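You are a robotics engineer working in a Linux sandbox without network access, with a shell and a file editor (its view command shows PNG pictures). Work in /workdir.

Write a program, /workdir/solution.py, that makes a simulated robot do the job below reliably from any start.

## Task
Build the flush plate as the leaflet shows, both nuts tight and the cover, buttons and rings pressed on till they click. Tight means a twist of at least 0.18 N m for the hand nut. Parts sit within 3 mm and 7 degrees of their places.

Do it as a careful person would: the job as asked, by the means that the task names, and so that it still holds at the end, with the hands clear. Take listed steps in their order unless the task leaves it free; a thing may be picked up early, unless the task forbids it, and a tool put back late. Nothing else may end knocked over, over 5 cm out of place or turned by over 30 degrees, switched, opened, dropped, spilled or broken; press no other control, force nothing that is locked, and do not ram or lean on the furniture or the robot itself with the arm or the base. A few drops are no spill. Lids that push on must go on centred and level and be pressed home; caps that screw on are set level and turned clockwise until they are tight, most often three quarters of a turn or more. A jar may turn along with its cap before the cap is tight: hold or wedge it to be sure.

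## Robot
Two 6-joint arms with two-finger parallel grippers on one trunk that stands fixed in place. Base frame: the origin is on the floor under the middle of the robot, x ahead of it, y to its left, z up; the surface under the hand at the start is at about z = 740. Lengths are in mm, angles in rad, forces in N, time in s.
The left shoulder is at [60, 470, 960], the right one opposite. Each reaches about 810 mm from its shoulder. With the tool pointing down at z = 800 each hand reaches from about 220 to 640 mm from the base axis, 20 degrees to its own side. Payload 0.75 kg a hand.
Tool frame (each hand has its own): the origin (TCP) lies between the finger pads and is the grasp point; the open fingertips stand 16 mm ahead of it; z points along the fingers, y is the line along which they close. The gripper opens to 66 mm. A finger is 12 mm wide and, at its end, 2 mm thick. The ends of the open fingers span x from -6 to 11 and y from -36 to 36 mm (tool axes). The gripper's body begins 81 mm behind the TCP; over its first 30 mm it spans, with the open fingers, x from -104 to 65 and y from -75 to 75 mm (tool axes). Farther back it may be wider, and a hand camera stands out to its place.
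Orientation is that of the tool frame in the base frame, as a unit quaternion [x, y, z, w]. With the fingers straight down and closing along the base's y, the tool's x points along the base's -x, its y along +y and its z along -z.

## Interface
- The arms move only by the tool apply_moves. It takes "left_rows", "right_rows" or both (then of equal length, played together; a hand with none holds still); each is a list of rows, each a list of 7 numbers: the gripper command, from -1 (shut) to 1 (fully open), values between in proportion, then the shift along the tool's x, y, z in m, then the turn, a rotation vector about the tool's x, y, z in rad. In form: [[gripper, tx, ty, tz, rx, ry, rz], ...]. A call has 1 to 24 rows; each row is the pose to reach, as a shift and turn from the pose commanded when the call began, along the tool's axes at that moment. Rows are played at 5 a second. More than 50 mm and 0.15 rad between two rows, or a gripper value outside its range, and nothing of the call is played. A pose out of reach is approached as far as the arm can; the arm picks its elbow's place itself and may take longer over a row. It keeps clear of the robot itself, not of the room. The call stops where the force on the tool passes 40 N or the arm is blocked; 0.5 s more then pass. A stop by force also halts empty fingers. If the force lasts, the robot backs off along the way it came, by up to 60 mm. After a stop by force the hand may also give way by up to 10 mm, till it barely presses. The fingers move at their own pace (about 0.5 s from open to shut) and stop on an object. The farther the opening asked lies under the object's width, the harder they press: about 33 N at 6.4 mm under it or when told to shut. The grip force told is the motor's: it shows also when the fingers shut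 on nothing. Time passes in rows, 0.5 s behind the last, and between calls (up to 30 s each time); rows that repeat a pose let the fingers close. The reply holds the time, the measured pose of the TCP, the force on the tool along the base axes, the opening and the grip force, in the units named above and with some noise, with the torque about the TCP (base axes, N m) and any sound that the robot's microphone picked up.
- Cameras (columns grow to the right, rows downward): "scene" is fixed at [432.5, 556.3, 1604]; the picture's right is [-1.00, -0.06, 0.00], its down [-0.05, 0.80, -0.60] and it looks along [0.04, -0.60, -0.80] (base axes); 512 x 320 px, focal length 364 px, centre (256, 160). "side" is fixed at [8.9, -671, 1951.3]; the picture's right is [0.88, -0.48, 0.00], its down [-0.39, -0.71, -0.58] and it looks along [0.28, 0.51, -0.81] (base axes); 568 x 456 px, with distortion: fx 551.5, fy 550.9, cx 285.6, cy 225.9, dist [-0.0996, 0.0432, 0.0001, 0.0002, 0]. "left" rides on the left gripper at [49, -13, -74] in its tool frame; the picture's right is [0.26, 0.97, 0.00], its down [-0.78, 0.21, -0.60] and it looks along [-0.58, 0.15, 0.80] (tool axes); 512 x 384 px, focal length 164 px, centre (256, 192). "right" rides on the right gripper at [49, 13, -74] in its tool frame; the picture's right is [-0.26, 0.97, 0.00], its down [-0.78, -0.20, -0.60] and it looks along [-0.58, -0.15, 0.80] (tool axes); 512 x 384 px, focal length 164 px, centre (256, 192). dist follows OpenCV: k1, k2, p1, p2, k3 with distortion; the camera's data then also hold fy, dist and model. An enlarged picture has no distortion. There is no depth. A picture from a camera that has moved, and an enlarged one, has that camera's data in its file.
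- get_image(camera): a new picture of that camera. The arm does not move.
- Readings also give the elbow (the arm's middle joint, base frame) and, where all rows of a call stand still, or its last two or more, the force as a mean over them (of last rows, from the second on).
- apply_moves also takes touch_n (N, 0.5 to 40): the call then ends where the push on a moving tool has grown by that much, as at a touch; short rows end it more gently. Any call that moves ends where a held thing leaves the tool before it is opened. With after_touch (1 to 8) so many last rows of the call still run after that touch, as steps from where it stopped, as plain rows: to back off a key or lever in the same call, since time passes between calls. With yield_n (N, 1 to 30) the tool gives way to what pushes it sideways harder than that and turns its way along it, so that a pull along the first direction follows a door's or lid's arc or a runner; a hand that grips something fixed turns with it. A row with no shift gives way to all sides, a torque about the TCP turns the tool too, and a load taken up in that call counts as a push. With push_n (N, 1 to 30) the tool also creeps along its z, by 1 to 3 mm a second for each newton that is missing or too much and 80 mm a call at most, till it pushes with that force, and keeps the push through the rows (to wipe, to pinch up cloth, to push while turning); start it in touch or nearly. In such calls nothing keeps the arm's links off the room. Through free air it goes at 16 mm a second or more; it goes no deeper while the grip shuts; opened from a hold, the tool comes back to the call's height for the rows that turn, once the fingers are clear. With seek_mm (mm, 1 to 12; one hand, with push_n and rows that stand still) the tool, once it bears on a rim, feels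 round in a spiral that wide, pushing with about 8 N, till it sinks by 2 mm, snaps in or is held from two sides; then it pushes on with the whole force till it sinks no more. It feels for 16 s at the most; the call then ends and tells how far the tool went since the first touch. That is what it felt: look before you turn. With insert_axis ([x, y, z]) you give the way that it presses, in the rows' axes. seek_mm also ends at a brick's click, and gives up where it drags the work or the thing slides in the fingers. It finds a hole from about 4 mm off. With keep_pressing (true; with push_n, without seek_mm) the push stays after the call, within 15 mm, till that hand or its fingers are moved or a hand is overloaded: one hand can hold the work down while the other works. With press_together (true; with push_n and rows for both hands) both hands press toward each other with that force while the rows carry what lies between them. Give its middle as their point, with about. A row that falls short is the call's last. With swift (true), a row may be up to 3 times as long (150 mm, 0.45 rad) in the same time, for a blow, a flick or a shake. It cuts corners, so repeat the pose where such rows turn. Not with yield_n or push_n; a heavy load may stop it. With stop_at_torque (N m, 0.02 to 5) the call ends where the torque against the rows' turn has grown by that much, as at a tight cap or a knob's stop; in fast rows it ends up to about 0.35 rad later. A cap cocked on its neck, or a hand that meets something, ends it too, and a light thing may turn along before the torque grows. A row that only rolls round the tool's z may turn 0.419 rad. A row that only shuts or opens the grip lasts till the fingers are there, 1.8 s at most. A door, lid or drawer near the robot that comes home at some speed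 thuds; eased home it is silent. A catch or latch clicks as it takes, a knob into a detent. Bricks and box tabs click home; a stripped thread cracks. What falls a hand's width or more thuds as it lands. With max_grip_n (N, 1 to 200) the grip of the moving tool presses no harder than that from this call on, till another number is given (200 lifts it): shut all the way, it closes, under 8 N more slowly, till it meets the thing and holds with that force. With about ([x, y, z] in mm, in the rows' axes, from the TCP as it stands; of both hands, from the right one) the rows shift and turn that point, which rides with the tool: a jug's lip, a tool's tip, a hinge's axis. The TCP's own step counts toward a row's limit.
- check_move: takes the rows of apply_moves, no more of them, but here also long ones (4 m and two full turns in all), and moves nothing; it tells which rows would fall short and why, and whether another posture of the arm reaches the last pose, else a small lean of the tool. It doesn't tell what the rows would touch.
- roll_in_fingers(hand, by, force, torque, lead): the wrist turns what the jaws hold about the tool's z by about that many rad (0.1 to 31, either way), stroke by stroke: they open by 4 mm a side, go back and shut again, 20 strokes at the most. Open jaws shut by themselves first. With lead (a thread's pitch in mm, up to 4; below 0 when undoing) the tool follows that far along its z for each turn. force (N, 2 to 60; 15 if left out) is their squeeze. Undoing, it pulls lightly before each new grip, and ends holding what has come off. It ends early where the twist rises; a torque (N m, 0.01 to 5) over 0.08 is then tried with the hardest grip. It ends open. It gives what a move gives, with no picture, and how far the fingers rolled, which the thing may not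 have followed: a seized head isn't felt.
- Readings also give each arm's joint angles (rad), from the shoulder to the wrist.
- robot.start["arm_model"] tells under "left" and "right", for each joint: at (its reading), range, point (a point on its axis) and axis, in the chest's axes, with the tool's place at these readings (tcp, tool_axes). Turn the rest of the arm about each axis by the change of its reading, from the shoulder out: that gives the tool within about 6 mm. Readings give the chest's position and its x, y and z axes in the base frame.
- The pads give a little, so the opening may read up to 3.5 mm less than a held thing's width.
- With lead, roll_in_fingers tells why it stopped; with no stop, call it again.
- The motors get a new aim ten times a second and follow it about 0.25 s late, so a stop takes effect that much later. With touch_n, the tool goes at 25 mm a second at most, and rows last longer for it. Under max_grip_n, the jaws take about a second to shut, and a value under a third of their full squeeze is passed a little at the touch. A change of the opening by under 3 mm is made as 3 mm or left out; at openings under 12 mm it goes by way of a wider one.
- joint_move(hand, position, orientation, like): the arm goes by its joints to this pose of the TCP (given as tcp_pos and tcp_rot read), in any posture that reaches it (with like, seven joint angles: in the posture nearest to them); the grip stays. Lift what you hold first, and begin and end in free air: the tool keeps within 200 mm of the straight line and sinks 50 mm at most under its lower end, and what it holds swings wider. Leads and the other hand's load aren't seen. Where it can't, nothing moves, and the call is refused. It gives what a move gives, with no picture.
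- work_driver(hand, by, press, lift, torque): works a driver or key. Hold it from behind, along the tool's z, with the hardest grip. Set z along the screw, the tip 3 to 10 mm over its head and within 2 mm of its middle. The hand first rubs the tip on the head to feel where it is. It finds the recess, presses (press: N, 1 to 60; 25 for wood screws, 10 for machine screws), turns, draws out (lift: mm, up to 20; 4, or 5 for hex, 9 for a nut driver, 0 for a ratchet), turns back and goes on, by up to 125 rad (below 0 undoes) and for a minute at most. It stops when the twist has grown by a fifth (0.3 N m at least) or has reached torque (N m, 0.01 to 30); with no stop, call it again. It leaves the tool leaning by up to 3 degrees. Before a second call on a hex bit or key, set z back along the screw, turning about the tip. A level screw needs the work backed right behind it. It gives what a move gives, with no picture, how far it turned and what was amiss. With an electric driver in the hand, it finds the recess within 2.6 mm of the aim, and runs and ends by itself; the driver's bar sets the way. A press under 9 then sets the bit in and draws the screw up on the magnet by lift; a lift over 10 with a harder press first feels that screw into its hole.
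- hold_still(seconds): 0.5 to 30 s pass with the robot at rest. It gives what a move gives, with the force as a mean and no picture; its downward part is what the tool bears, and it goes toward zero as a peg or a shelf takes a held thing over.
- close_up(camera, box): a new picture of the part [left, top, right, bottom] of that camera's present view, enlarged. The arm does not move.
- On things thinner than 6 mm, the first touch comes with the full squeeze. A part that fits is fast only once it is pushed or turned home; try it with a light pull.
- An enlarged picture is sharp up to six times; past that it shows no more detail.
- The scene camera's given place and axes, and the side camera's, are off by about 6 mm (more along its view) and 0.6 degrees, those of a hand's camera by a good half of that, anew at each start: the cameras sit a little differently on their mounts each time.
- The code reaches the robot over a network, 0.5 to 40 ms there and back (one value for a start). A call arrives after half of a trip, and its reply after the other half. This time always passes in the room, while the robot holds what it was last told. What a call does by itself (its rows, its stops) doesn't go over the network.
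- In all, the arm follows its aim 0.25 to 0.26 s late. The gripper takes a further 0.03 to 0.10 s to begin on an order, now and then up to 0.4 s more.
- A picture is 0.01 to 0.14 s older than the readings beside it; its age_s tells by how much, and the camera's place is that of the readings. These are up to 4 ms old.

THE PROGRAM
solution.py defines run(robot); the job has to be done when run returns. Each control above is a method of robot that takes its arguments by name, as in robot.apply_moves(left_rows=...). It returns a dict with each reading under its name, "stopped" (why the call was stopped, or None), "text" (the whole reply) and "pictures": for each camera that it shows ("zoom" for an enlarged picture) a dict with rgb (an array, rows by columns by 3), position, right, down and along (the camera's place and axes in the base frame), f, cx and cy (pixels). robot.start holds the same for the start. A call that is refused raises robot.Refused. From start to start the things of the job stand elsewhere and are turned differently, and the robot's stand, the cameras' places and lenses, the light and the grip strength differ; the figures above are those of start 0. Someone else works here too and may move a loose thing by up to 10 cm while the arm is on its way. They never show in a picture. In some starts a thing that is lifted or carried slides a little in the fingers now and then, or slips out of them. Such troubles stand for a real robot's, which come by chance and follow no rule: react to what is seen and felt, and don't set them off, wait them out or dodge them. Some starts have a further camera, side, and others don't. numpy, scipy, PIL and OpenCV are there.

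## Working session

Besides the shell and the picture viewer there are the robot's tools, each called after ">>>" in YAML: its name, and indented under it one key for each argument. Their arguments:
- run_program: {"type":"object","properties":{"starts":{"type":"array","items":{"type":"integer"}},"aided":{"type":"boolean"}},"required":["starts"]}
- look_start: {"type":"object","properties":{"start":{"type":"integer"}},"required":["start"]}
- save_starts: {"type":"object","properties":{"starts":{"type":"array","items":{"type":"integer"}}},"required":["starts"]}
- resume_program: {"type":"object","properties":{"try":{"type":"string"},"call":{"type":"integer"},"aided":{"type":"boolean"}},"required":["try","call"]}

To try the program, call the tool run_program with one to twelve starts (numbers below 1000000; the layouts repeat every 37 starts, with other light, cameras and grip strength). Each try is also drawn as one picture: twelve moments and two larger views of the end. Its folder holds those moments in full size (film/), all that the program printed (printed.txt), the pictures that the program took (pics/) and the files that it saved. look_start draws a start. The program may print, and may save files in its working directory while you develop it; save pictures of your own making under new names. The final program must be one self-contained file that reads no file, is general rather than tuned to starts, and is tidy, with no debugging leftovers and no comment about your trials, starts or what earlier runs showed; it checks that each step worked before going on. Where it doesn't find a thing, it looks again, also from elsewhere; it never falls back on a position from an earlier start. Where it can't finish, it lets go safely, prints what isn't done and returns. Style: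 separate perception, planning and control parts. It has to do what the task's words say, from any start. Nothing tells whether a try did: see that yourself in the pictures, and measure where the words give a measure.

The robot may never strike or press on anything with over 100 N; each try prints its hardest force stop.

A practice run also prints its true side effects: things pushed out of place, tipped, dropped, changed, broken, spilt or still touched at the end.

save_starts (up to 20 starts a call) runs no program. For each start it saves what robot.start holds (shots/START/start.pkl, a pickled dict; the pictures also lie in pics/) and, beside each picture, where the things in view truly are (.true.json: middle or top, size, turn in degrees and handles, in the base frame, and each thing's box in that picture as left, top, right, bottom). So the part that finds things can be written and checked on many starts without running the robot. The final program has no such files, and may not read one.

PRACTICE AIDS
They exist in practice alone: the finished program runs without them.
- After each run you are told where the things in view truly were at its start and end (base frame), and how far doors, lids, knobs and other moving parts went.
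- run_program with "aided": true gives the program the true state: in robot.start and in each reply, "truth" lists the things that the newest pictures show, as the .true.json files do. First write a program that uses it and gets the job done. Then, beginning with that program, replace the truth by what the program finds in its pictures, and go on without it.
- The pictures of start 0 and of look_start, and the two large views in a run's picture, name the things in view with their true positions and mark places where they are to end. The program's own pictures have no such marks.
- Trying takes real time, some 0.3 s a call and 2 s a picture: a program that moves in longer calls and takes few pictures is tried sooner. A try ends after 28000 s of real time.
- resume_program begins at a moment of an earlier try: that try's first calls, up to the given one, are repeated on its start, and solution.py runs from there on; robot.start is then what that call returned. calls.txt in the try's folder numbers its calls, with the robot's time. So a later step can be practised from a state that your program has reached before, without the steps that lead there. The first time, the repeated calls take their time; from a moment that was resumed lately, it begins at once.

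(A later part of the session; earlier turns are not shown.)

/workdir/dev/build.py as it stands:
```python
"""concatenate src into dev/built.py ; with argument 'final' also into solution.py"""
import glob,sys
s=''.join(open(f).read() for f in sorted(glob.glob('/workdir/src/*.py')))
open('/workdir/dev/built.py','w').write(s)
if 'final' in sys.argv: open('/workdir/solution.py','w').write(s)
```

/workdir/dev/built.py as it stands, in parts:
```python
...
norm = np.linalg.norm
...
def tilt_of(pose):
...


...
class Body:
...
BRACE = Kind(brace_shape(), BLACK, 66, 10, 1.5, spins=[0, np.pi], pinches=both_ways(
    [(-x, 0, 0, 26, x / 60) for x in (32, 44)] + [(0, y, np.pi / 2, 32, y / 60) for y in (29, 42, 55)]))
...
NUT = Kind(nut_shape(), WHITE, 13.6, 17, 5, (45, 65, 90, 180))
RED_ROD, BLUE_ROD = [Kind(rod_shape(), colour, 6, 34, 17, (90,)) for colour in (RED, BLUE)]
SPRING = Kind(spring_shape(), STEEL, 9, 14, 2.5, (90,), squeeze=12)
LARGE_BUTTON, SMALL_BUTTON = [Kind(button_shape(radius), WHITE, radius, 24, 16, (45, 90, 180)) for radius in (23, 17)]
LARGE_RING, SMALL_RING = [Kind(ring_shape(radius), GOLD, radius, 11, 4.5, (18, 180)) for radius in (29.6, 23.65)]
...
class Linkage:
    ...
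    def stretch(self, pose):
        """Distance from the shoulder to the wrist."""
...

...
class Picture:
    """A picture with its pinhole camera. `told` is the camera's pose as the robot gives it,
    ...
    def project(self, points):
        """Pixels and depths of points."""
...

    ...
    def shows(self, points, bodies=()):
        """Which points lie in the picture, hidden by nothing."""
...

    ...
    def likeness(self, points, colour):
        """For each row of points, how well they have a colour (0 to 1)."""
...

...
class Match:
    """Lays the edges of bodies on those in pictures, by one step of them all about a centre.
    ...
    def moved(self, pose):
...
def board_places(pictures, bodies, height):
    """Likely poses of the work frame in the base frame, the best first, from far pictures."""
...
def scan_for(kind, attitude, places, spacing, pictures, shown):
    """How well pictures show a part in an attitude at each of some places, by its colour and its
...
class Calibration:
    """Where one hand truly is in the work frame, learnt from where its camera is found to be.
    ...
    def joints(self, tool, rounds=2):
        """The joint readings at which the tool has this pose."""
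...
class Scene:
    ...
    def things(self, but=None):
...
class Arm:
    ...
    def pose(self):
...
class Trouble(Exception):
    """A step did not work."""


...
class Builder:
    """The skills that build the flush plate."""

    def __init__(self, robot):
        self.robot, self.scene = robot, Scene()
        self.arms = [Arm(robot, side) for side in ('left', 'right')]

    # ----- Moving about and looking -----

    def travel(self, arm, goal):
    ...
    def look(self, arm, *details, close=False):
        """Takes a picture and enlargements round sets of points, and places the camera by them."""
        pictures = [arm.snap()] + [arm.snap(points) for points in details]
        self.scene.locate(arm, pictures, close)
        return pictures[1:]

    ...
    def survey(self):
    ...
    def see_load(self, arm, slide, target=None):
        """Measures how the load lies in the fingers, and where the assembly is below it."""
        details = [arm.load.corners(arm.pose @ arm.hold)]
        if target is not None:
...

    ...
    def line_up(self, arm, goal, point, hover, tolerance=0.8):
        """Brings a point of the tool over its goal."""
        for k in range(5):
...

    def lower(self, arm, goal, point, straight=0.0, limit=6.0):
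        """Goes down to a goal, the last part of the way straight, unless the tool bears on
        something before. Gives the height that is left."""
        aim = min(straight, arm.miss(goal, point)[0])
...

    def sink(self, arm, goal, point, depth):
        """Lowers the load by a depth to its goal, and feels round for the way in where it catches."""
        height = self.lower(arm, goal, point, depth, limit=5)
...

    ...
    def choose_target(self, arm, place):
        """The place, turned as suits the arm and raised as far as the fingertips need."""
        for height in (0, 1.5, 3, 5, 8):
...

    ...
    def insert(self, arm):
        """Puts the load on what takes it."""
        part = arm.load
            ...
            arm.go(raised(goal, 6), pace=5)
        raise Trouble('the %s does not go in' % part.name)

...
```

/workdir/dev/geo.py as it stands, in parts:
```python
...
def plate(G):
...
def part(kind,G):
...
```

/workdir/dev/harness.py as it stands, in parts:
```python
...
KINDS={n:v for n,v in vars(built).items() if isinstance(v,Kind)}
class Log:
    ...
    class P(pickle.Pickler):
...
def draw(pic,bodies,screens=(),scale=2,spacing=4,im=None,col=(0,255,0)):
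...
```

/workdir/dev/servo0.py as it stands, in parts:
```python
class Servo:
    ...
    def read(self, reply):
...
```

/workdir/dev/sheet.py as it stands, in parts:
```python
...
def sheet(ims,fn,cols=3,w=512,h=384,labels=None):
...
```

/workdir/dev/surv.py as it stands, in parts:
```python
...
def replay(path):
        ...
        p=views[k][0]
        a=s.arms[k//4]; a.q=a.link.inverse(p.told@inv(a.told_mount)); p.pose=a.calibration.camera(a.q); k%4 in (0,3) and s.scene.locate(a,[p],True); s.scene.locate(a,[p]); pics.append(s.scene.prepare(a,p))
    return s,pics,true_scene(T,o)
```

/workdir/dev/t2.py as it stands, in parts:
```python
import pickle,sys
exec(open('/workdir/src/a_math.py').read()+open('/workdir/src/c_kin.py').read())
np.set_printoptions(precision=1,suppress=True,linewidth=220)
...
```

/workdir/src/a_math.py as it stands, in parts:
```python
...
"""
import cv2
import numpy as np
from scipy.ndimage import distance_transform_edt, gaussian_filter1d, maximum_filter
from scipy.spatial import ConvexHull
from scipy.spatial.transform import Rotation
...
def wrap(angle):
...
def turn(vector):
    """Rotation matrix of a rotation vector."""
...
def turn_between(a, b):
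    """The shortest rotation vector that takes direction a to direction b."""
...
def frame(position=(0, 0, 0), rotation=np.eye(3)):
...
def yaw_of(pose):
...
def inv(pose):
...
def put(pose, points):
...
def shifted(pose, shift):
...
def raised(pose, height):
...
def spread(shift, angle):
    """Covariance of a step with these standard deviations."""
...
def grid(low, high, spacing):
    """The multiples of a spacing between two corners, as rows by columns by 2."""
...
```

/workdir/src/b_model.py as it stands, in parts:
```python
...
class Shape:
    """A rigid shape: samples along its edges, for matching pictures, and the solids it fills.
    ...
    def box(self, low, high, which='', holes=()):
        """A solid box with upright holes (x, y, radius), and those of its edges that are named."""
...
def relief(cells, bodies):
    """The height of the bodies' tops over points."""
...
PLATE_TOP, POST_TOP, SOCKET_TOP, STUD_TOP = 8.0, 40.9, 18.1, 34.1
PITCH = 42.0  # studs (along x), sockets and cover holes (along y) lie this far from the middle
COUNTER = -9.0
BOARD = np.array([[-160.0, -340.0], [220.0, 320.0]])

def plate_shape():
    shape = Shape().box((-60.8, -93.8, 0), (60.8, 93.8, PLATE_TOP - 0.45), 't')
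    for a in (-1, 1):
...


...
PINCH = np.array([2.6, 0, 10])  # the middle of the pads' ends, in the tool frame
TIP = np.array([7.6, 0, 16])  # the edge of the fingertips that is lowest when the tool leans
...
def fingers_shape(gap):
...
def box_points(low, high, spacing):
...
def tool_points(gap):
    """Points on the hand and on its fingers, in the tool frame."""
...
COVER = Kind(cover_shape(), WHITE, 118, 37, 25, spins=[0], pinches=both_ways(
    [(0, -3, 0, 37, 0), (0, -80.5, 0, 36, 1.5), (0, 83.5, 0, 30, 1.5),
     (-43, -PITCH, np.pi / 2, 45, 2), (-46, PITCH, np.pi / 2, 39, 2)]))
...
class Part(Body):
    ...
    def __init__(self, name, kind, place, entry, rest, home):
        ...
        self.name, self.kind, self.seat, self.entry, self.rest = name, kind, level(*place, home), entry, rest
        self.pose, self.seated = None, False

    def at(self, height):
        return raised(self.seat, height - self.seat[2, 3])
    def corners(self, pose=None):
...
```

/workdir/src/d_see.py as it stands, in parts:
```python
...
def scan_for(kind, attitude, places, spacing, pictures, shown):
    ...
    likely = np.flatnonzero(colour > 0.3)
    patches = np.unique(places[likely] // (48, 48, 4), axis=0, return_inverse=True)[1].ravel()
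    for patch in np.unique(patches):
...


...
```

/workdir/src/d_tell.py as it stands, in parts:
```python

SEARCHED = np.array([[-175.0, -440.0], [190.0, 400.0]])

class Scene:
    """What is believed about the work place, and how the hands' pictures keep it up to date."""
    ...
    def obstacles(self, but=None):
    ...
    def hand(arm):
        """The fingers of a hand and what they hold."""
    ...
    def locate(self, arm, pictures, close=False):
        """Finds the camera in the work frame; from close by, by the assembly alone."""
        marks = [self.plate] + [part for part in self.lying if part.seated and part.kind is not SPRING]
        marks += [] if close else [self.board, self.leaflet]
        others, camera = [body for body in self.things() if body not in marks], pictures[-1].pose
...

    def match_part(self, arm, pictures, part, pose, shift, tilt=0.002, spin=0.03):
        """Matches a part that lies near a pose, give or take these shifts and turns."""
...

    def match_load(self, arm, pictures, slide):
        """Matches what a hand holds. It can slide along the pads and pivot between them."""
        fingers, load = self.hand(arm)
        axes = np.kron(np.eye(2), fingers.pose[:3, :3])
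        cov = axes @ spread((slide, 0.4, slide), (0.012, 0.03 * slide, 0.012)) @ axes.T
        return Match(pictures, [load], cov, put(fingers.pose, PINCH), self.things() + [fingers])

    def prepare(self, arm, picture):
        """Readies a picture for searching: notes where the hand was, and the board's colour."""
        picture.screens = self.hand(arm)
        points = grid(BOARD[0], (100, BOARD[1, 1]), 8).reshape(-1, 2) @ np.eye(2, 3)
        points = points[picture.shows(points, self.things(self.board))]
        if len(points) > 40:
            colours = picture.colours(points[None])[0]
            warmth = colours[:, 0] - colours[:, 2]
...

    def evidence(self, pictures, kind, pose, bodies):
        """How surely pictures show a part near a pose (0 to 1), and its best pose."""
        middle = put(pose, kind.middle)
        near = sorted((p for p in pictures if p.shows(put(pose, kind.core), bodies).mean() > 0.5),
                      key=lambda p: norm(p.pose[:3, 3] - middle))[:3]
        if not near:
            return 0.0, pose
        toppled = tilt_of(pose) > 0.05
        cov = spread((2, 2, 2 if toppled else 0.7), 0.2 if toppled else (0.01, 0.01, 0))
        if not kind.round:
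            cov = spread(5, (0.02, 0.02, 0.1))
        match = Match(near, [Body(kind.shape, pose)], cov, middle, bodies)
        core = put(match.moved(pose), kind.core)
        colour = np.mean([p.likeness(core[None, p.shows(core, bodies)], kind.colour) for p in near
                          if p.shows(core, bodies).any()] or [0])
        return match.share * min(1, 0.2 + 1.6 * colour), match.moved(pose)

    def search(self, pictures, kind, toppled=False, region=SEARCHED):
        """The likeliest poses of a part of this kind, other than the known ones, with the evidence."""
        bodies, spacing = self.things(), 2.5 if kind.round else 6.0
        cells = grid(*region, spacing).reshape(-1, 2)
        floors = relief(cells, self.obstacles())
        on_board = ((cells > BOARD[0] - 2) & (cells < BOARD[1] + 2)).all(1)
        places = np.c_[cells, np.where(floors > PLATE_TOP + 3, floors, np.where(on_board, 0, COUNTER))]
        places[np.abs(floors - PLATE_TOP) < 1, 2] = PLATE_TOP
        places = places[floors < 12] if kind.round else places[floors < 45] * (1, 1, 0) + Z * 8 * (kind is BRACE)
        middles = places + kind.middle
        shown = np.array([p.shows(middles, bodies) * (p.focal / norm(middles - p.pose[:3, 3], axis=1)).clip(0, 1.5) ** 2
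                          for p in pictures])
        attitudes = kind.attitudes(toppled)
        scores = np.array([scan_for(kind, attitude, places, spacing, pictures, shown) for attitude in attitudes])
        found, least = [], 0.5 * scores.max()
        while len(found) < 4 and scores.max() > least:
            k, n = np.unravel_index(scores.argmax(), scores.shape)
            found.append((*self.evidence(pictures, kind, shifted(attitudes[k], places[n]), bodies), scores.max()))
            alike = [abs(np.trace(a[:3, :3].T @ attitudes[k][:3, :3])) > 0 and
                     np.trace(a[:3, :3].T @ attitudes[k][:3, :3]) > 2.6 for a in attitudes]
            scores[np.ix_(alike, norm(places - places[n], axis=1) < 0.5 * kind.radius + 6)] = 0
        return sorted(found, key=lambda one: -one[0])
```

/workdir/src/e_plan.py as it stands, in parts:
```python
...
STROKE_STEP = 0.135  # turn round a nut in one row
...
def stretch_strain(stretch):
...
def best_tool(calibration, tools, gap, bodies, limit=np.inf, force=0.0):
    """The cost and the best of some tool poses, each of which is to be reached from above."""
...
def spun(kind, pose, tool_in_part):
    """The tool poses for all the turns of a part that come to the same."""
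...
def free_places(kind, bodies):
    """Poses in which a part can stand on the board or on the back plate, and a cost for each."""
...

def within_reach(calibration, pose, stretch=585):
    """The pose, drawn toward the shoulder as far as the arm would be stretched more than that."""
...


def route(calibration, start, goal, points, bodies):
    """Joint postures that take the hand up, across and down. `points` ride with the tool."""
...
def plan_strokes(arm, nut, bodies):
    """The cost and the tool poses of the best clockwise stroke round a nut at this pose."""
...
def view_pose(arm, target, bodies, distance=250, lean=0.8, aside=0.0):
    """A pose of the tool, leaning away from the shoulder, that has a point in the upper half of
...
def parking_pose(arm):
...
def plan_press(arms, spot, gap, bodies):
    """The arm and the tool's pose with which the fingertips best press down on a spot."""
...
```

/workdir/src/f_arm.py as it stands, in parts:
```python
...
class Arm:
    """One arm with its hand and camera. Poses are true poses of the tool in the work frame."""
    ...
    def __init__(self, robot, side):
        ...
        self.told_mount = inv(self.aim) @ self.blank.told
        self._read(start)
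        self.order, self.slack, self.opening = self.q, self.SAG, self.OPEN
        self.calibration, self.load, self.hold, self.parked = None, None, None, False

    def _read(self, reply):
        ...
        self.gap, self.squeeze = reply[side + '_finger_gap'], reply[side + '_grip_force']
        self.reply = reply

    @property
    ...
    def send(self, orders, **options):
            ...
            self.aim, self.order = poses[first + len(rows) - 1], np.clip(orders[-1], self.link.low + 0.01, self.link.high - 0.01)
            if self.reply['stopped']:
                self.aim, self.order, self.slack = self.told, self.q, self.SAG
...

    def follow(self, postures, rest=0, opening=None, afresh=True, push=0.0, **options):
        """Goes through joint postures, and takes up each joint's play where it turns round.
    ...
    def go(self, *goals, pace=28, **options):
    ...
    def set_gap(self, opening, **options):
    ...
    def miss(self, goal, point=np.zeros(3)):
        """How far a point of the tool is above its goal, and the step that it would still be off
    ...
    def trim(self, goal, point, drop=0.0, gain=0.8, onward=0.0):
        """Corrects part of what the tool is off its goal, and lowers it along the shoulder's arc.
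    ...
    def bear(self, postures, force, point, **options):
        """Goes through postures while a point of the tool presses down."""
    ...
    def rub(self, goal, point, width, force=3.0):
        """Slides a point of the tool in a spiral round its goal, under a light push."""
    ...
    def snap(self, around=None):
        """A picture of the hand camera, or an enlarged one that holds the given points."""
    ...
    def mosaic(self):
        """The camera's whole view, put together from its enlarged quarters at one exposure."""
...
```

```bash
cd /workdir && python - <<'E'
p='src/d_tell.py'; s=open(p).read()
s=s.replace('''        marks = [self.plate] + [part for part in self.lying if part.seated and part.kind is not SPRING]
''','''        if not close and len(arm.calibration.sights) < 3:
            self.locate(arm, pictures, close=True)
        marks = [self.plate] + [part for part in self.lying if part.seated and part.kind is not SPRING]
''')
open(p,'w').write(s)
p='src/d_see.py'; s=open(p).read()
s=s.replace("places[likely] // (48, 48, 4)","places[likely] // (40 + 0.6 * kind.radius)")
s=s.replace("patches = np.unique(places[likely] //","patches = np.unique(places[likely, :2] //")
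open(p,'w').write(s)
p='dev/surv.py'; s=open(p).read()
s=s.replace("k%4 in (0,3) and s.scene.locate(a,[p],True); ","")
open(p,'w').write(s)
E
python dev/build.py
cat > /tmp/c.py <<'E'
import sys; sys.path.insert(0,'/workdir/dev')
from surv import *
for f in sorted(glob.glob('/workdir/runs/034*/survey.pkl')):
    if sys.argv[1:] and f.split('start')[1].split('/')[0] not in sys.argv[1:]: continue
    so=sys.stdout; sys.stdout=io.StringIO(); s,pics,true=replay(f); sys.stdout=so; sc=s.scene; print(f[-24:])
    for name in 'COVER BRACE LARGE_RING SMALL_RING LARGE_BUTTON SMALL_BUTTON NUT RED_ROD BLUE_ROD SPRING'.split():
        k=KINDS[name]; t=time.time(); F=sc.search(pics,k); mine=[q for q in sc.parts if q.kind is k]
        err=lambda P:min(norm(P[:3,3]-q.pose[:3,3]) for q in true.parts if q.kind is k)
        print('  %-12s %.1fs'%(name,time.time()-t),' | '.join('%.2f %.2f e%.1f'%(e,s,err(P)) for e,P,s in F))
        for q,x in zip(mine,F):
            if x[0]>.4: q.pose=x[1]
        if any(q.pose is None for q in mine):
            t=time.time(); F=sc.search(pics,k,True); print('   toppled %.1fs'%(time.time()-t),' | '.join('%.2f %.2f e%.1f t%.0f'%(e,s,err(P),np.degrees(tilt_of(P))) for e,P,s in F))
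E
python /tmp/c.py 19 16 8 > /tmp/o1 & python /tmp/c.py 5 7 20 > /tmp/o2; wait; cat /tmp/o1 /tmp/o2
```

```text
s/034_start16/survey.pkl
  COVER        6.8s 0.70 0.40 e0.3 | 0.50 0.34 e0.4
  BRACE        1.4s 0.78 0.34 e0.8 | 0.31 0.24 e9.4
  LARGE_RING   2.8s 0.62 0.37 e0.6 | 0.20 0.19 e537.0
  SMALL_RING   3.2s 0.49 0.32 e0.5 | 0.34 0.34 e543.5 | 0.15 0.18 e671.5
  LARGE_BUTTON 2.7s 0.72 0.42 e0.3
  SMALL_BUTTON 2.6s 0.58 0.35 e0.7 | 0.23 0.27 e554.1 | 0.20 0.25 e222.8
  NUT          2.6s 0.73 0.43 e0.3 | 0.64 0.45 e1.1
  RED_ROD      1.7s 0.79 0.48 e0.8
  BLUE_ROD     1.7s 0.83 0.47 e0.6
  SPRING       2.9s 0.79 0.27 e0.5 | 0.62 0.27 e1.0
s/034_start19/survey.pkl
  COVER        7.0s 0.67 0.36 e0.7 | 0.47 0.31 e0.8
  BRACE        1.3s 0.58 0.35 e2.4 | 0.30 0.25 e11.8
  LARGE_RING   2.5s 0.68 0.45 e1.8
  SMALL_RING   3.0s 0.42 0.32 e1.1 | 0.34 0.39 e518.3
  LARGE_BUTTON 2.6s 0.63 0.35 e0.7 | 0.15 0.19 e84.4
  SMALL_BUTTON 2.6s 0.48 0.47 e0.3 | 0.22 0.25 e286.9
  NUT          2.8s 0.68 0.41 e1.0 | 0.50 0.28 e0.4
  RED_ROD      1.7s 0.75 0.38 e0.3
  BLUE_ROD     1.3s 0.51 0.33 e0.8
  SPRING       2.5s 0.63 0.38 e1.1 | 0.62 0.30 e0.5
ns/034_start8/survey.pkl
  COVER        9.1s 0.84 0.44 e0.3 | 0.61 0.33 e0.6
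  BRACE        1.3s 0.69 0.36 e1.4 | 0.29 0.24 e12.8
  LARGE_RING   3.7s 0.66 0.42 e0.5 | 0.38 0.24 e548.6
  SMALL_RING   4.3s 0.58 0.42 e0.6 | 0.36 0.34 e550.3
  LARGE_BUTTON 2.9s 0.65 0.39 e0.7 | 0.29 0.20 e124.9
  SMALL_BUTTON 2.6s 0.72 0.37 e1.0 | 0.22 0.21 e257.2
  NUT          1.6s 0.66 0.42 e0.5
   toppled 28.9s 0.00 0.38 e11.1 t45 | 0.00 0.33 e17.4 t180 | 0.00 0.33 e10.6 t45 | 0.00 0.30 e9.4 t45
  RED_ROD      0.8s 0.66 0.41 e0.6
  BLUE_ROD     0.8s 0.66 0.49 e0.8
  SPRING       1.4s 0.63 0.29 e0.6 | 0.54 0.35 e1.5
s/034_start20/survey.pkl
  COVER        7.7s 0.75 0.33 e0.5 | 0.57 0.31 e0.5 | 0.38 0.18 e76.6
  BRACE        1.6s 0.58 0.37 e1.9 | 0.24 0.23 e4.3
  LARGE_RING   3.0s 0.61 0.41 e0.5
  SMALL_RING   2.8s 0.48 0.31 e0.4 | 0.32 0.35 e486.3 | 0.18 0.18 e657.0
  LARGE_BUTTON 1.4s 0.65 0.31 e0.4
  SMALL_BUTTON 2.4s 0.59 0.23 e1.0 | 0.19 0.20 e378.8 | 0.13 0.24 e661.7
  NUT          2.3s 0.54 0.36 e0.7 | 0.47 0.42 e0.5
  RED_ROD      1.7s 0.60 0.48 e0.6
  BLUE_ROD     1.8s 0.64 0.41 e0.3
  SPRING       2.5s 0.52 0.28 e0.5 | 0.51 0.28 e0.7
ns/034_start5/survey.pkl
  COVER        7.4s 0.57 0.41 e0.4 | 0.35 0.31 e5.8
  BRACE        1.2s 0.56 0.37 e1.4 | 0.26 0.26 e14.0
  LARGE_RING   2.6s 0.41 0.41 e0.3
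  SMALL_RING   2.6s 0.57 0.37 e0.3 | 0.29 0.32 e588.2
  LARGE_BUTTON 2.3s 0.60 0.37 e0.6
  SMALL_BUTTON 2.6s 0.67 0.31 e0.6 | 0.28 0.25 e632.6 | 0.18 0.24 e425.7
  NUT          2.4s 0.62 0.48 e0.4 | 0.62 0.50 e0.7
  RED_ROD      1.7s 0.63 0.44 e0.2
  BLUE_ROD     1.6s 0.72 0.38 e0.4
  SPRING       2.4s 0.61 0.32 e0.6 | 0.53 0.30 e1.1
ns/034_start7/survey.pkl
  COVER        7.1s 0.83 0.37 e0.2 | 0.62 0.34 e0.2 | 0.39 0.20 e84.3
  BRACE        1.2s 0.72 0.33 e1.1 | 0.28 0.23 e10.9
  LARGE_RING   2.4s 0.66 0.41 e0.6
  SMALL_RING   4.2s 0.59 0.33 e0.4 | 0.39 0.33 e486.2 | 0.19 0.17 e611.1 | 0.17 0.17 e650.2
  LARGE_BUTTON 1.8s 0.79 0.43 e0.3
  SMALL_BUTTON 2.7s 0.67 0.47 e0.1 | 0.22 0.28 e534.8 | 0.19 0.26 e391.5
  NUT          2.0s 0.67 0.48 e0.9 | 0.60 0.48 e0.5
  RED_ROD      2.0s 0.80 0.41 e0.4
  BLUE_ROD     1.6s 0.81 0.31 e1.0
  SPRING       2.3s 0.60 0.34 e0.8 | 0.56 0.41 e0.4
```

```bash
cd /workdir && cat > /tmp/c2.py <<'E'
import sys; sys.path.insert(0,'/workdir/dev')
from surv import *
so=sys.stdout; sys.stdout=io.StringIO(); s,pics,true=replay('/workdir/runs/034_start8/survey.pkl'); sys.stdout=so; sc=s.scene
c=np.array([-147,328,3.]); 
F=sc.search(pics,NUT,True,np.array([c[:2]-40,c[:2]+40]))
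for e,P,x in F: print(e,x,put(P,NUT.middle),np.degrees(tilt_of(P)),P[:3,2],[p.shows(put(P,NUT.core),sc.things()).mean() for p in pics])
ims=[]
for p in pics:
    if p.shows(c[None])[0]:
        u=p.project(c)[0].astype(int); print(u); im=draw(p,[Body(NUT.shape,F[0][1]),sc.board],scale=3,spacing=2); ims.append(im[max(0,u[1]*3-150):u[1]*3+150,max(0,u[0]*3-200):u[0]*3+200])
sheet(ims,'/tmp/a.jpg',w=400,h=300)
E
python /tmp/c2.py
```

```text
0.4128628791486089 0.26060171284475747 [-146.7   327.65    4.68] 64.36739444289353 [0.02 0.9  0.43] [np.float64(0.0), np.float64(0.0), np.float64(0.0), np.float64(1.0), np.float64(0.0), np.float64(0.0), np.float64(0.0), np.float64(0.0)]
0.32429029522216424 0.2216673020422064 [-168.29  292.19    5.15] 94.6412853767225 [ 1.    0.05 -0.08] [np.float64(0.0), np.float64(0.0), np.float64(0.0), np.float64(1.0), np.float64(0.0), np.float64(0.0), np.float64(0.0), np.float64(0.0)]
0.31012935121543705 0.2029394453815637 [-146.26  326.08    4.75] 86.57328587095076 [ 0.1  -0.99  0.06] [np.float64(0.0), np.float64(0.0), np.float64(0.0), np.float64(0.9375), np.float64(0.0), np.float64(0.0), np.float64(0.0), np.float64(0.0)]
0.24438854237526375 0.19942399001034936 [-167.26  308.92    4.74] 87.46805564957506 [ 1.   -0.03  0.04] [np.float64(0.0), np.float64(0.0), np.float64(0.0), np.float64(1.0), np.float64(0.0), np.float64(0.0), np.float64(0.0), np.float64(0.0)]
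[613 118]
```

View /tmp/a.jpg

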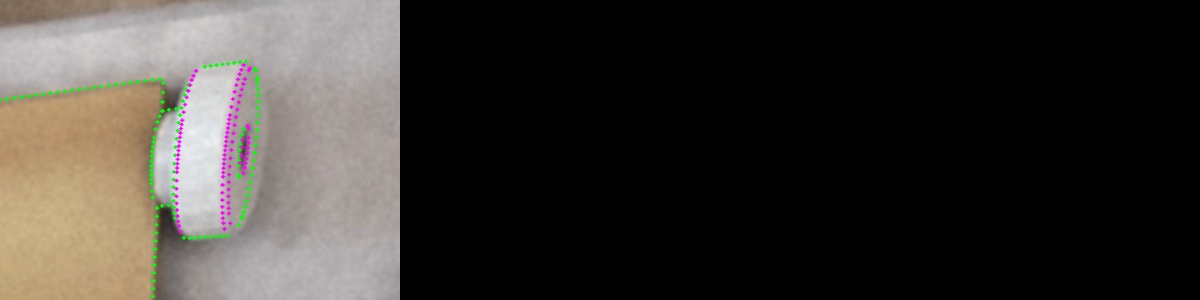

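```bash
cd /workdir && python - <<'E'
p='src/d_tell.py'; s=open(p).read()
a=s.index('    def evidence(self')
s=s[:a]+'''    def evidence(self, pictures, kind, pose, bodies):
        """How surely pictures show a part near a pose (0 to 1, or None if none shows that place),
        and its best pose."""
        middle = put(pose, kind.middle)
        near = sorted((p for p in pictures if p.shows(put(pose, kind.core), bodies).mean() > 0.5),
                      key=lambda p: norm(p.pose[:3, 3] - middle) / p.focal)[:3]
        if not near:
            return None, pose
        cov = spread(2, 0.2) if tilt_of(pose) > 0.05 else spread((2, 2, 1), (0.01, 0.01, 0))
        match = Match(near, [Body(kind.shape, pose)], cov if kind.round else spread(5, (0.03, 0.03, 0.1)), middle, bodies)
        core = put(match.moved(pose), kind.core)
        colours = [p.likeness(core[None, shown], kind.colour) for p in near if (shown := p.shows(core, bodies)).any()]
        return match.share * min(1, 0.2 + 1.6 * np.mean(colours or [0])), match.moved(pose)

    def review(self, pictures, reach=np.inf):
        """Forgets the places of those loose parts that pictures from near by do not show there."""
        for part in self.lying:
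            near = [p for p in pictures if norm(p.pose[:3, 3] - part.pose[:3, 3]) < reach
                    and p.shows(put(part.pose, part.kind.core), self.things(part)).all()]
            if near and not part.seated and self.evidence(near, part.kind, part.pose, self.things(part))[0] < DOUBTFUL:
                part.lose()

    def resting_places(self, kind, region, spacing, heaped):
        """Points of a region on which a part may lie: on the wide flat tops, or also on other things."""
        cells = grid(*region, spacing).reshape(-1, 2)
        fitted = [part for part in self.lying if part.seated]
        cells = cells[relief(cells, self.furniture[1:] + [self.leaflet]) < 0]
        tops = relief(cells, [self.plate, self.board, *self.furniture, *fitted])
        floors = np.where(((cells > BOARD[0] - 2) & (cells < BOARD[1] + 2)).all(1), 0, COUNTER)
        floors = np.where((np.abs(cells) < PLATE_HALF).all(1), PLATE_TOP, floors)
        if any(part.kind is COVER for part in fitted):
            floors = np.where((np.abs(cells) < COVER_HALF).all(1), COVER_TOP, floors)
        places = [np.c_[cells, floors + (8 if kind is BRACE else 0)]]
        if heaped:
            high = np.flatnonzero(tops > floors + 3)
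            near = cKDTree(cells[high]).query(cells)[0] < kind.radius if len(high) else []
            places += [np.c_[cells, floors + height][near] for height in (-8, 6, 12, 18, 24, 30)]
        places = np.vstack(places)
        for part in self.lying:
            if not part.seated:
                local = put(inv(part.pose), places + kind.middle)
                inside = norm(local[:, :2], axis=1) < part.kind.radius if part.kind.round else part.shape.distance(local) < 0
                places = places[~inside]
        return places

    def search(self, pictures, kind, toppled=False, region=SEARCHED, heaped=False):
        """The likeliest poses of a part, other than those of the known ones, each after its evidence."""
        bodies, spacing = self.things(), 2.5 if kind.round else 6.0
        places = self.resting_places(kind, region, spacing, heaped)
        middles = places + kind.middle
        shown = np.array([p.shows(middles, bodies) * (p.focal / norm(middles - p.pose[:3, 3], axis=1)).clip(0, 1.5) ** 2
                          for p in pictures])
        attitudes = kind.attitudes(toppled)
        scores = np.array([scan_for(kind, attitude, places, spacing, pictures, shown) for attitude in attitudes])
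        found, least = [], 0.5 * scores.max(initial=0)
        while len(found) < (8 if toppled else 4) and scores.max(initial=0) > least:
            k, n = np.unravel_index(scores.argmax(), scores.shape)
            evidence, pose = self.evidence(pictures, kind, shifted(attitudes[k], places[n]), bodies)
            found.append((evidence or 0, pose))
            alike = [np.trace(other[:3, :3].T @ attitudes[k][:3, :3]) > 2.6 for other in attitudes]
            scores[np.ix_(alike, norm(places - places[n], axis=1) < 0.5 * kind.radius + 6)] = 0
        return sorted(found, key=lambda one: -one[0])
'''
s=s.replace("SEARCHED = np.array([[-175.0, -440.0], [190.0, 400.0]])","SEARCHED = np.array([[-175.0, -460.0], [215.0, 440.0]])\nSURE, DOUBTFUL = 0.42, 0.25  # evidence for a part")
s=s.replace('''    def match_load(self, arm, pictures, slide):
        """Matches what a hand holds. It can slide along the pads and pivot between them."""
        fingers, load = self.hand(arm)
        axes = np.kron(np.eye(2), fingers.pose[:3, :3])
        cov = axes @ spread((slide, 0.4, slide), (0.012, 0.03 * slide, 0.012)) @ axes.T
        return Match(pictures, [load], cov, put(fingers.pose, PINCH), self.things() + [fingers])
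''','''    def match_load(self, arm, pictures, slide):
        """Matches what a hand holds. It can slide along the pads and pivot between them, and may
        have done so by much more than expected."""
        fingers, load = self.hand(arm)
        axes, best = np.kron(np.eye(2), fingers.pose[:3, :3]), None
        for attempt, width in enumerate((slide, 3, 3, 7, 7)):
            cov = axes @ spread((width, 0.4, width), (0.012, 0.03 * width, 0.012)) @ axes.T
            match = Match(pictures, [load], cov, put(fingers.pose, PINCH), self.things() + [fingers], seed=attempt)
            if best is None or match.share > best.share + 0.04:
                best = match
            if best.share > 0.65:
                break
        return best
''')
open(p,'w').write(s)

p='src/a_math.py'; s=open(p).read()
s=s.replace("from scipy.spatial import ConvexHull","from scipy.spatial import ConvexHull, cKDTree")
open(p,'w').write(s)

p='src/b_model.py'; s=open(p).read()
s=s.replace("COUNTER = -9.0\n","PLATE_HALF, COVER_HALF = np.array([60.8, 93.8]), np.array([65, 98])\nCOUNTER, COVER_TOP = -9.0, 46.0\n")
s=s.replace("Shape().box((-60.8, -93.8, 0), (60.8, 93.8, PLATE_TOP - 0.45), 't')","Shape().box((*-PLATE_HALF, 0), (*PLATE_HALF, PLATE_TOP - 0.45), 't')")
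s=s.replace('''        self.pose, self.seated = None, False

''','''        self.pose, self.seated, self.last_seen = None, False, None

    def lose(self, at=None):
        self.pose, self.last_seen = None, self.pose[:3, 3] if at is None else at

    @property
    def in_place(self):
        """Whether it lies on what takes it, about as far down as it goes by itself."""
        if self.pose is None or norm(self.pose[:2, 3] - self.seat[:2, 3]) > 3.5 or self.pose[2, 3] > self.rest + 3:
            return False
        turned = 0 if self.kind.round else np.abs(wrap(yaw_of(self.pose) - np.array(self.kind.spins))).min()
        return tilt_of(self.pose) < 0.15 and turned < 0.06

    @property
    def proud(self):
        """How far it stands above its home."""
        return self.pose[2, 3] - self.seat[2, 3]

''')
open(p,'w').write(s)

p='src/f_arm.py'; s=open(p).read()
s=s.replace('''        self._read(start)
''','''        self.clicks, self.wood = 0, None
        self._read(start)
''')
s=s.replace('''        self.reply = reply
''','''        self.stopped = reply.get('stopped')
        self.clicks += 'snap' in (reply.get('heard') or '')
''')
s=s.replace("if self.reply['stopped']:","if self.stopped:")
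open(p,'w').write(s)
E
cat > src/h_job.py <<'E'


class Trouble(Exception):
    """A step did not work."""


# What each arm's camera looks at to survey the work place: x, y, its distance and the tool's lean.
VIEWS = ([(-100, 70, 300, 0.0), (-60, 20, 230, 0.3), (20, 230, 250, 0.25), (-120, 290, 280, 0.0)],
         [(-100, -70, 300, 0.0), (-60, -20, 230, 0.3), (-20, -220, 250, 0.25), (-120, -340, 280, 0.0)])
TIGHT = 0.26  # N m, the twist at which a nut is left
NUT_SQUEEZE = 26.0  # at which the pads slip round a nut before its thread can suffer


class Builder:
    """The skills that build the flush plate."""

    def __init__(self, robot):
        self.robot, self.scene = robot, Scene()
        self.arms = [Arm(robot, side) for side in ('left', 'right')]

    # ----- Moving about and looking -----

    def travel(self, arm, goal):
        for other in self.arms:
            if other is not arm:
                self.park(other)
        arm.parked = False
        self.move(arm, goal)

    def park(self, arm):
        if not arm.parked:
            self.move(arm, parking_pose(arm))
            arm.parked = True

    def move(self, arm, goal):
        points = tool_points(max(arm.gap, arm.opening))
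        if arm.load:
            points = np.vstack([points, arm.load.corners(arm.hold)])
        if not arm.follow(route(arm.calibration, arm.pose, goal, points, self.scene.obstacles()), rest=1):
            raise Trouble('the %s arm did not get through: %s' % (arm.side, arm.stopped))

    def look(self, arm, *details, close=False):
        """Takes a picture and enlargements round sets of points, and places the camera by them."""
        pictures = [arm.snap()] + [arm.snap(points) for points in details]
        self.scene.locate(arm, pictures, close)
        return [self.scene.prepare(arm, picture) for picture in pictures]

    def see_part(self, arm, part, shift=(3, 3, 0.7), tilt=0.002, close=False):
        """Measures where a part lies, and loses it if it is not about where it was believed to be."""
        pictures = self.look(arm, part.corners(), close=close)
        match = self.scene.match_part(pictures[1:], part, shift, tilt)
        if match.share < 0.35:
            part.lose()
            raise Trouble('the %s is not where it was expected' % part.name)
        part.pose = match.moved(part.pose)
        return pictures

    def see_load(self, arm, slide, target=None):
        """Measures how the load lies in the fingers, and where the assembly is below it."""
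        self.check_load(arm)
        details = [arm.load.corners(arm.pose @ arm.hold)]
        if target is not None:
            details.append(box_points(target[:3, 3] - (60, 60, 0), target[:3, 3] + (60, 60, 5), 200))
        pictures = self.look(arm, *details, close=target is not None and arm.load.kind is not COVER)
        match = self.scene.match_load(arm, pictures[1:2], slide)
        arm.hold = inv(arm.pose) @ match.moved(arm.pose @ arm.hold)

    @staticmethod
    def check_load(arm):
        if arm.gap < 4:
            raise Trouble('the %s slipped out of the fingers' % arm.load.name)

    # ----- Finding the parts -----

    def get_bearings(self):
        """Finds the board roughly in the scene camera, and each hand camera's mount by its fingers."""
        start = self.robot.start['pictures']
        place = board_places([(Picture(start['scene']), 2.0)], self.scene.fixed, 749)[0][0]
        for arm in self.arms:
            picture = Picture(start[arm.side])
            picture.pose = arm.told_mount
            match = Match([picture], [Body(fingers_shape(arm.gap))], spread(3, 0.007), arm.told_mount[:3, 3])
            arm.calibration = Calibration(arm.link, place, inv(match.moved(np.eye(4))) @ arm.told_mount,
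                                          match.cov_after + spread(0.1, 0.001))
        self.arms[1].parked = True

    def survey(self, aside):
        pictures = []
        for arm, views in sorted(zip(self.arms, VIEWS), key=lambda pair: pair[0].parked):
            for x, y, distance, lean in views:
                arm.opening = arm.OPEN
                self.travel(arm, view_pose(arm, (x, y, 0), self.scene.obstacles(), distance, lean, aside))
                picture = arm.mosaic()
                self.scene.locate(arm, [picture])
                pictures += [self.scene.prepare(arm, picture)] if arm.calibration.sights else []
        return pictures

    def look_closer(self, spot, size):
        """Enlarged pictures of a spot from three sides."""
        arm = min(self.arms, key=lambda arm: norm(put(arm.calibration.base, arm.link.shoulder) - spot))
        pictures = []
        for aside, lean in ((-0.7, 0.3), (0, -0.1), (0.7, 0.3)):
            arm.opening = arm.OPEN
            self.travel(arm, view_pose(arm, spot, self.scene.obstacles(), 130 + size, lean, aside))
            pictures += self.look(arm, box_points(spot - size, spot + size, 999))[1:]
        return pictures

    def seek(self, part, pictures, thorough):
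        """Looks for a part in pictures, and more closely where it is in doubt or may have toppled."""
        kind, search = part.kind, self.scene.search
        found = search(pictures, kind) if kind.round or True else []
        if found and found[0][0] > SURE and part.last_seen is None:
            part.pose = found[0][1]
            return
        if not thorough:
            return
        spots = []
        if not found or found[0][0] < SURE:
            found += search(pictures, kind, toppled=True)
        for evidence, pose in sorted(found, key=lambda one: -one[0]):
            if evidence > 0.6 * DOUBTFUL and all(norm(put(pose, kind.middle) - spot) > 25 for spot in spots):
                spots.append(put(pose, kind.middle))
        if part.last_seen is not None:
            spots.insert(min(len(spots), 1), np.r_[part.last_seen[:2], 20])
        for spot in spots[:4]:
            closer, region = self.look_closer(spot, kind.radius + 35), spot[:2] + np.array([[-30], [30]])
            found = sum((search(closer, kind, toppled, region, heaped=True) for toppled in (False, True)), [])
            evidence, pose = max(found, key=lambda one: one[0], default=(0, None))
            if evidence > SURE:
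                part.pose, part.last_seen = pose, None
                return

    def take_stock(self, wanted):
        """Surveys the work place, from other sides again if need be, until a part is found."""
        for aside in (0, 0.5, -0.5):
            pictures = self.survey(aside)
            self.scene.review(pictures)
            for thorough in (False, True):
                for part in sorted(self.scene.parts, key=lambda part: -part.kind.radius):
                    if part.pose is None and pictures:
                        self.seek(part, pictures, thorough)
            if wanted.pose is not None:
                return
        raise Lost('the %s is nowhere to be seen' % wanted.name)

    # ----- Fine moves -----

    def line_up(self, arm, goal, point, hover, tolerance=0.8):
        """Brings a point of the tool over its goal."""
        for k in range(5):
            height, error = arm.miss(goal, point)
            if norm(error[:2]) < tolerance and abs(error[5]) < tolerance * 0.01 and 0 < height < hover + 5:
                break
            drop = 0 if 2 < height < hover + 3 else height - hover
            arm.trim(goal, point, drop, gain=0.6 if k else 0.9)

    def lower(self, arm, goal, point, straight=0.0, limit=6.0):
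        """Goes down to a goal, the last part of the way straight, unless the tool bears on
        something before. Gives the height that is left."""
        aim = min(straight, arm.miss(goal, point)[0])
        for k in range(20):
            height = arm.miss(goal, point)[0]
            if height < 1.3 or (k and arm.force[2] > limit):
                break
            drop = np.clip(0.7 * height, min(height - 0.3, 2), max(5, 0.7 * (height - straight)))
            onward = max(0, aim - height + drop) if height < straight - 0.5 else 0
            arm.trim(raised(goal, aim), point, drop, 0.6, onward)
            aim -= onward
        return arm.miss(goal, point)[0]

    def sink(self, arm, goal, point, depth):
        """Lowers the load by a depth to its goal, and feels round for the way in where it catches."""
        height = self.lower(arm, goal, point, depth, limit=5)
        for width in (1.5, 2.2, 3.0):
            if height < 1.5:
                break
            arm.rub(raised(goal, height), point, width)
            if arm.miss(goal, point)[0] < height - 1:
                height = self.lower(arm, goal, point, depth)
        return height

    # ----- Taking and setting down -----

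    def take(self, part, move):
        arm, grip, kind = move.arm, move.grip, part.kind
        tool_in_part, toppled = inv(part.pose) @ move.take, tilt_of(part.pose) > 0.05
        clear = part.corners()[:, 2].max() - put(move.take, TIP)[2]
        arm.opening = grip.opening
        self.travel(arm, raised(move.take, clear + 22))
        pictures = self.see_part(arm, part, *((2, 0.05) if toppled else ()))
        self.scene.review(pictures[:1], 200)
        tool = part.pose @ tool_in_part
        arm.go(raised(tool, clear + 7), pace=6)
        self.line_up(arm, raised(tool, clear), PINCH, 4, 1.5)
        if self.lower(arm, tool, PINCH, clear) > 4:
            arm.go(raised(arm.pose, 25), pace=8)
            raise Trouble('the fingers do not get round the ' + part.name)
        arm.set_gap(0, max_grip_n=kind.squeeze)
        hold = inv(arm.pose) @ part.pose
        arm.load, arm.hold, part.pose = part, shifted(hold, -Y * put(hold @ tool_in_part, PINCH)[1]), None
        if abs(arm.gap - grip.width + 1) > 4:
            self.release(arm)
            raise Trouble('the fingers got no proper hold of the ' + part.name)
        arm.go(raised(arm.pose, 25), pace=8)
        self.see_load(arm, 1.5)

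    def choose_target(self, arm, place):
        """The place, turned as suits the arm and raised as far as the fingertips need."""
        for height in (0, 1.5, 3, 5, 8):
            tools = spun(arm.load.kind, raised(place, height), inv(arm.hold))
            tool = best_tool(arm.calibration, tools, arm.gap + 8, self.scene.obstacles())[1]
            if tool is not None:
                return tool @ arm.hold
        raise Trouble('the place for the %s is out of reach as it is held' % arm.load.name)

    @staticmethod
    def tool_for(arm, target, height):
        """The tool's pose that has the load at a height over a target."""
        rotation = target[:3, :3]
        if arm.load.kind.round:
            now = arm.pose @ arm.hold
            rotation = turn(turn_between(now[:3, 2], target[:3, 2])) @ now[:3, :3]
        return frame((*target[:2, 3], height), rotation) @ inv(arm.hold)

    def insert(self, arm):
        """Puts the load on what takes it."""
        part = arm.load
        target = self.choose_target(arm, part.at(part.rest))
        depth = part.entry - target[2, 3]
        over = raised(target, depth) @ inv(arm.hold)
        self.travel(arm, raised(over, 29))
        self.see_load(arm, 0.7)
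        arm.go(self.tool_for(arm, target, part.entry + 14), pace=6)
        for attempt in range(4):
            self.line_up(arm, self.tool_for(arm, target, part.entry), arm.hold[:3, 3], 8, 2)
            self.see_load(arm, 0.7, part.at(part.entry))
            goal, point = self.tool_for(arm, target, part.entry), arm.hold[:3, 3]
            self.line_up(arm, goal, point, 5)
            height = self.sink(arm, raised(goal, -depth), point, depth)
            self.check_load(arm)
            if height < depth - 4:
                return
            arm.go(raised(goal, 6), pace=5)
        raise Trouble('the %s does not go in' % part.name)

    def set_down(self, arm, place):
        """Sets the load on a free place."""
        target = self.choose_target(arm, place)
        self.travel(arm, raised(target, 45) @ inv(arm.hold))
        self.see_load(arm, 0.7)
        goal, point = self.tool_for(arm, target, target[2, 3]), arm.hold[:3, 3]
        arm.go(raised(goal, 20), pace=6)
        self.line_up(arm, raised(goal, 12), point, 4, 1.5)
        self.lower(arm, raised(goal, -1), point, 12)
        self.check_load(arm)

    def release(self, arm):
        part = arm.load
        arm.bear([arm.q] * 2, 0, PINCH)
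        arm.load, part.pose = None, arm.pose @ arm.hold
        arm.set_gap(arm.gap + 10)
        arm.go(raised(arm.pose, 40), pace=8)

    def bring(self, part):
        """Puts a part in its place, or on the way there where no arm can do it in one move."""
        twins = [twin for twin in self.scene.lying if twin.kind is part.kind and not twin.seated]
        target = part.at(part.rest + 2)
        for planner in (plan_move, plan_relay):
            moves = [(planner(self.arms, part.kind, twin.pose, target, self.scene.obstacles(twin)), twin) for twin in twins]
            move, twin = min(moves, key=lambda pair: pair[0].cost if pair[0] else np.inf)
            if move:
                break
        else:
            raise Lost('no hand can take the ' + part.name)
        part.pose, twin.pose = twin.pose, part.pose
        self.take(part, move)
        if move.place is target:
            self.insert(move.arm)
        else:
            self.set_down(move.arm, move.place)
        self.release(move.arm)
        part.pose = part.at(part.rest) if move.place is target and part.kind.round else part.pose
        self.see_part(move.arm, part, (2, 2, 3), 0.04)

    # ----- Fastening -----

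    def stroke(self, arm, tools, back):
        """Turns a nut along tool poses, from where the hand stands, and goes back along others."""
        start = tools[0]
        offset = put(arm.pose, PINCH) - put(start, PINCH)
        onto = inv(start) @ shifted(start, offset - start[:3, 1] * (offset @ start[:3, 1]))
        arm.follow([arm.calibration.joints(tool @ onto) for tool in tools[1:]], rest=2, opening=0, push=3,
                   max_grip_n=NUT_SQUEEZE, stop_at_torque=TIGHT)
        held, tight = abs(arm.gap - 2 * NUT.radius) < 2.5, 'torque' in (arm.stopped or '')
        reached = np.argmax([tool[:3, 1] @ arm.pose[:3, 1] for tool in tools])
        arm.follow([arm.calibration.joints(tool) for tool in back[reached::-1]], rest=1, opening=2 * NUT.radius + 15)
        return held * reached * STROKE_STEP, held and tight

    def tighten(self, nut):
        """Runs a nut down its stud, stroke by stroke, until it twice stands the twist."""
        _, tools, arm = min(((*plan_strokes(arm, nut.seat, self.scene.obstacles(nut)), arm) for arm in self.arms),
                            key=lambda plan: plan[0])
        if tools is None:
            raise Lost('no hand can turn the ' + nut.name)
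        height, arm.opening = nut.proud, 2 * NUT.radius + 15
        self.travel(arm, raised(tools[0], height + 34))
        self.look(arm, nut.corners(), close=True)
        arm.go(raised(tools[0], height + 20), pace=6)
        self.line_up(arm, raised(tools[0], height + 12), PINCH, 4, 1.5)
        self.lower(arm, raised(tools[0], height + 1), PINCH, 11)
        turned, looked, lift, stood, first = 0.0, 0.0, 0.0, 0, height
        while stood < 2:
            start = raised(tools[0], height)
            lift -= 0.4 * arm.miss(start, PINCH)[0]
            angle, tight = self.stroke(arm, [raised(tool, height) for tool in tools],
                                       [raised(tool, height + lift) for tool in tools])
            turned, height = turned + max(angle, 0.3), max(0, height - angle / (2 * np.pi))
            if tight or not angle or turned > looked + 2.8:
                self.see_part(arm, nut, (0.5, 0.5, 1), close=True)
                looked, height = turned, max(0, nut.proud)
            stood += tight and height < 0.6
            if turned > 2 * np.pi * (first - height + 2.5):
                raise Trouble('the %s does not get tight' % nut.name)

    def press(self, part):
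        """Presses a part with the fingertips, harder and harder, until it clicks."""
        kind = part.kind
        gap = 2 * kind.radius - 8 if kind in (LARGE_RING, SMALL_RING) else 0
        arm, tool = plan_press(self.arms, np.r_[part.pose[:2, 3], part.pose[2, 3] + kind.height], gap,
                               self.scene.obstacles())
        if arm is None:
            raise Lost('no hand can press the ' + part.name)
        arm.opening = gap
        self.travel(arm, raised(tool, 28))
        self.look(arm, part.corners(), close=True)
        arm.go(raised(tool, 12), pace=6)
        self.line_up(arm, raised(tool, 2), TIP, 4, 1.2)
        posture, clicks = arm.calibration.joints(tool), arm.clicks
        for force in range(4, 36, 4):
            if not arm.bear([posture] * 3, [force - 2, force, force], TIP) or arm.clicks > clicks:
                break
        arm.bear([posture] * 3, [force / 2, 0, 0], TIP)
        arm.opening = max(gap, 44)
        arm.go(raised(arm.pose, 35), pace=8)
        self.see_part(arm, part, (1, 1, 1.5), 0.02)
        if part.proud > (0.9 if arm.clicks > clicks else 0.45):
            raise Trouble('the %s did not click home' % part.name)

    # ----- The job -----

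    def fit(self, part):
        """Brings a part to its place and fastens it, and starts over from how things lie after a trouble."""
        for attempt in range(10):
            try:
                self.empty_hands()
                if part.pose is None:
                    self.take_stock(part)
                if not part.in_place:
                    self.bring(part)
                if part.in_place:
                    if part.kind is NUT:
                        self.tighten(part)
                    elif part.rest > part.seat[2, 3]:
                        self.press(part)
                    part.pose, part.seated = part.seat, True
                    return
            except Trouble as trouble:
                print('Trying again: %s.' % trouble)
        raise Lost('the %s could not be fitted' % part.name)

    def empty_hands(self):
        """Sets down what a hand still holds, and notes what it has dropped."""
        for arm in self.arms:
            if arm.load and arm.gap < 4:
                arm.load.lose(put(arm.pose, PINCH))
                arm.load = None
            elif arm.load:
                place = plan_rest(arm, self.scene.obstacles())
                if place is not None:
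                    self.set_down(arm, place)
                part = arm.load
                self.release(arm)
                self.see_part(arm, part, (3, 3, 2), 0.04)

    def build(self):
        self.get_bearings()
        try:
            for part in self.scene.parts:
                self.fit(part)
            print('The flush plate is built.')
        except Lost as reason:
            print('Not done: %s. Still to fit: %s.'
                  % (reason, ', '.join(part.name for part in self.scene.parts if not part.seated)))
        for step in [self.empty_hands] * 2 + [partial(self.park, arm) for arm in self.arms] * 2:
            try:
                step()
            except Trouble as trouble:
                print('While clearing up: %s.' % trouble)


def run(robot):
    Builder(robot).build()
E
python - <<'E'
p='/workdir/src/h_job.py'; s=open(p).read()
s=s.replace('''    """A step did not work."""
''','''    """A step did not work, but may work when it is tried again."""


class Lost(Exception):
    """The job cannot be finished."""
''').replace(" if kind.round or True else []","")
open(p,'w').write(s)
p='/workdir/src/a_math.py'; s=open(p).read()
s=s.replace("import cv2\n","from functools import partial\n\nimport cv2\n")
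open(p,'w').write(s)
p='/workdir/src/d_tell.py'; s=open(p).read()
a=s.index('    def match_part'); b=s.index('    def match_load')
s=s[:a]+'''    def match_part(self, pictures, part, shift, tilt):
        """Matches a part that lies as believed, give or take these shifts and tilts."""
        cov = spread(shift, (tilt, tilt, 0.03 if not part.kind.round or tilt_of(part.pose) > 0.05 else 0))
        return Match(pictures, [part], cov, put(part.pose, part.kind.middle), self.things(part))

'''+s[b:]
s=s.replace('''        axes, best = np.kron(np.eye(2), fingers.pose[:3, :3]), None
''','''        axes, best = np.kron(np.eye(2), fingers.pose[:3, :3]), None
        for picture in pictures:
            picture.screens = [fingers]
''').replace("self.things() + [fingers], seed=attempt)","self.things(), seed=attempt)")
open(p,'w').write(s)
p='/workdir/src/e_plan.py'; s=open(p).read()
s=s.replace('''def within_reach(''','''def plan_rest(arm, bodies):
    """A free place near by on which an arm can set down what it holds, or None."""
    kind = arm.load.kind
    places, costs = free_places(kind, bodies)
    costs += norm(places[:, :3, 3] - arm.pose[:3, 3], axis=1) / 200
    tools = np.array(spun(kind, inv(arm.calibration.base) @ places, inv(arm.hold)))
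    costs += stretch_strain(arm.link.stretch(tools)).min(0)
    for place in places[np.argsort(costs)[:120:3]]:
        tools = spun(kind, raised(place, 3), inv(arm.hold))
        if best_tool(arm.calibration, tools, arm.gap + 8, bodies)[1] is not None:
            return place
    return None


def within_reach(''')
open(p,'w').write(s)
E
python dev/build.py; python -c "
import sys; sys.path.insert(0,'dev'); import built"; grep -o "'stopped': [^,]*" -r runs/*/printed.txt | head -3; grep -h STOP runs/*/printed.txt | sort | uniq -c | sort -rn | head
```

```text
      5    STOP stopped in row 6 (left hand): the held thing left the tool; the commanded pose is now the measured one
      2 STOP stopped in row 2 (right hand): it sank and bears again, or is held from two sides; the commanded pose is now the measured one
      1    STOP stopped in row 4 (left hand): the held thing left the tool; the commanded pose is now the measured one
```

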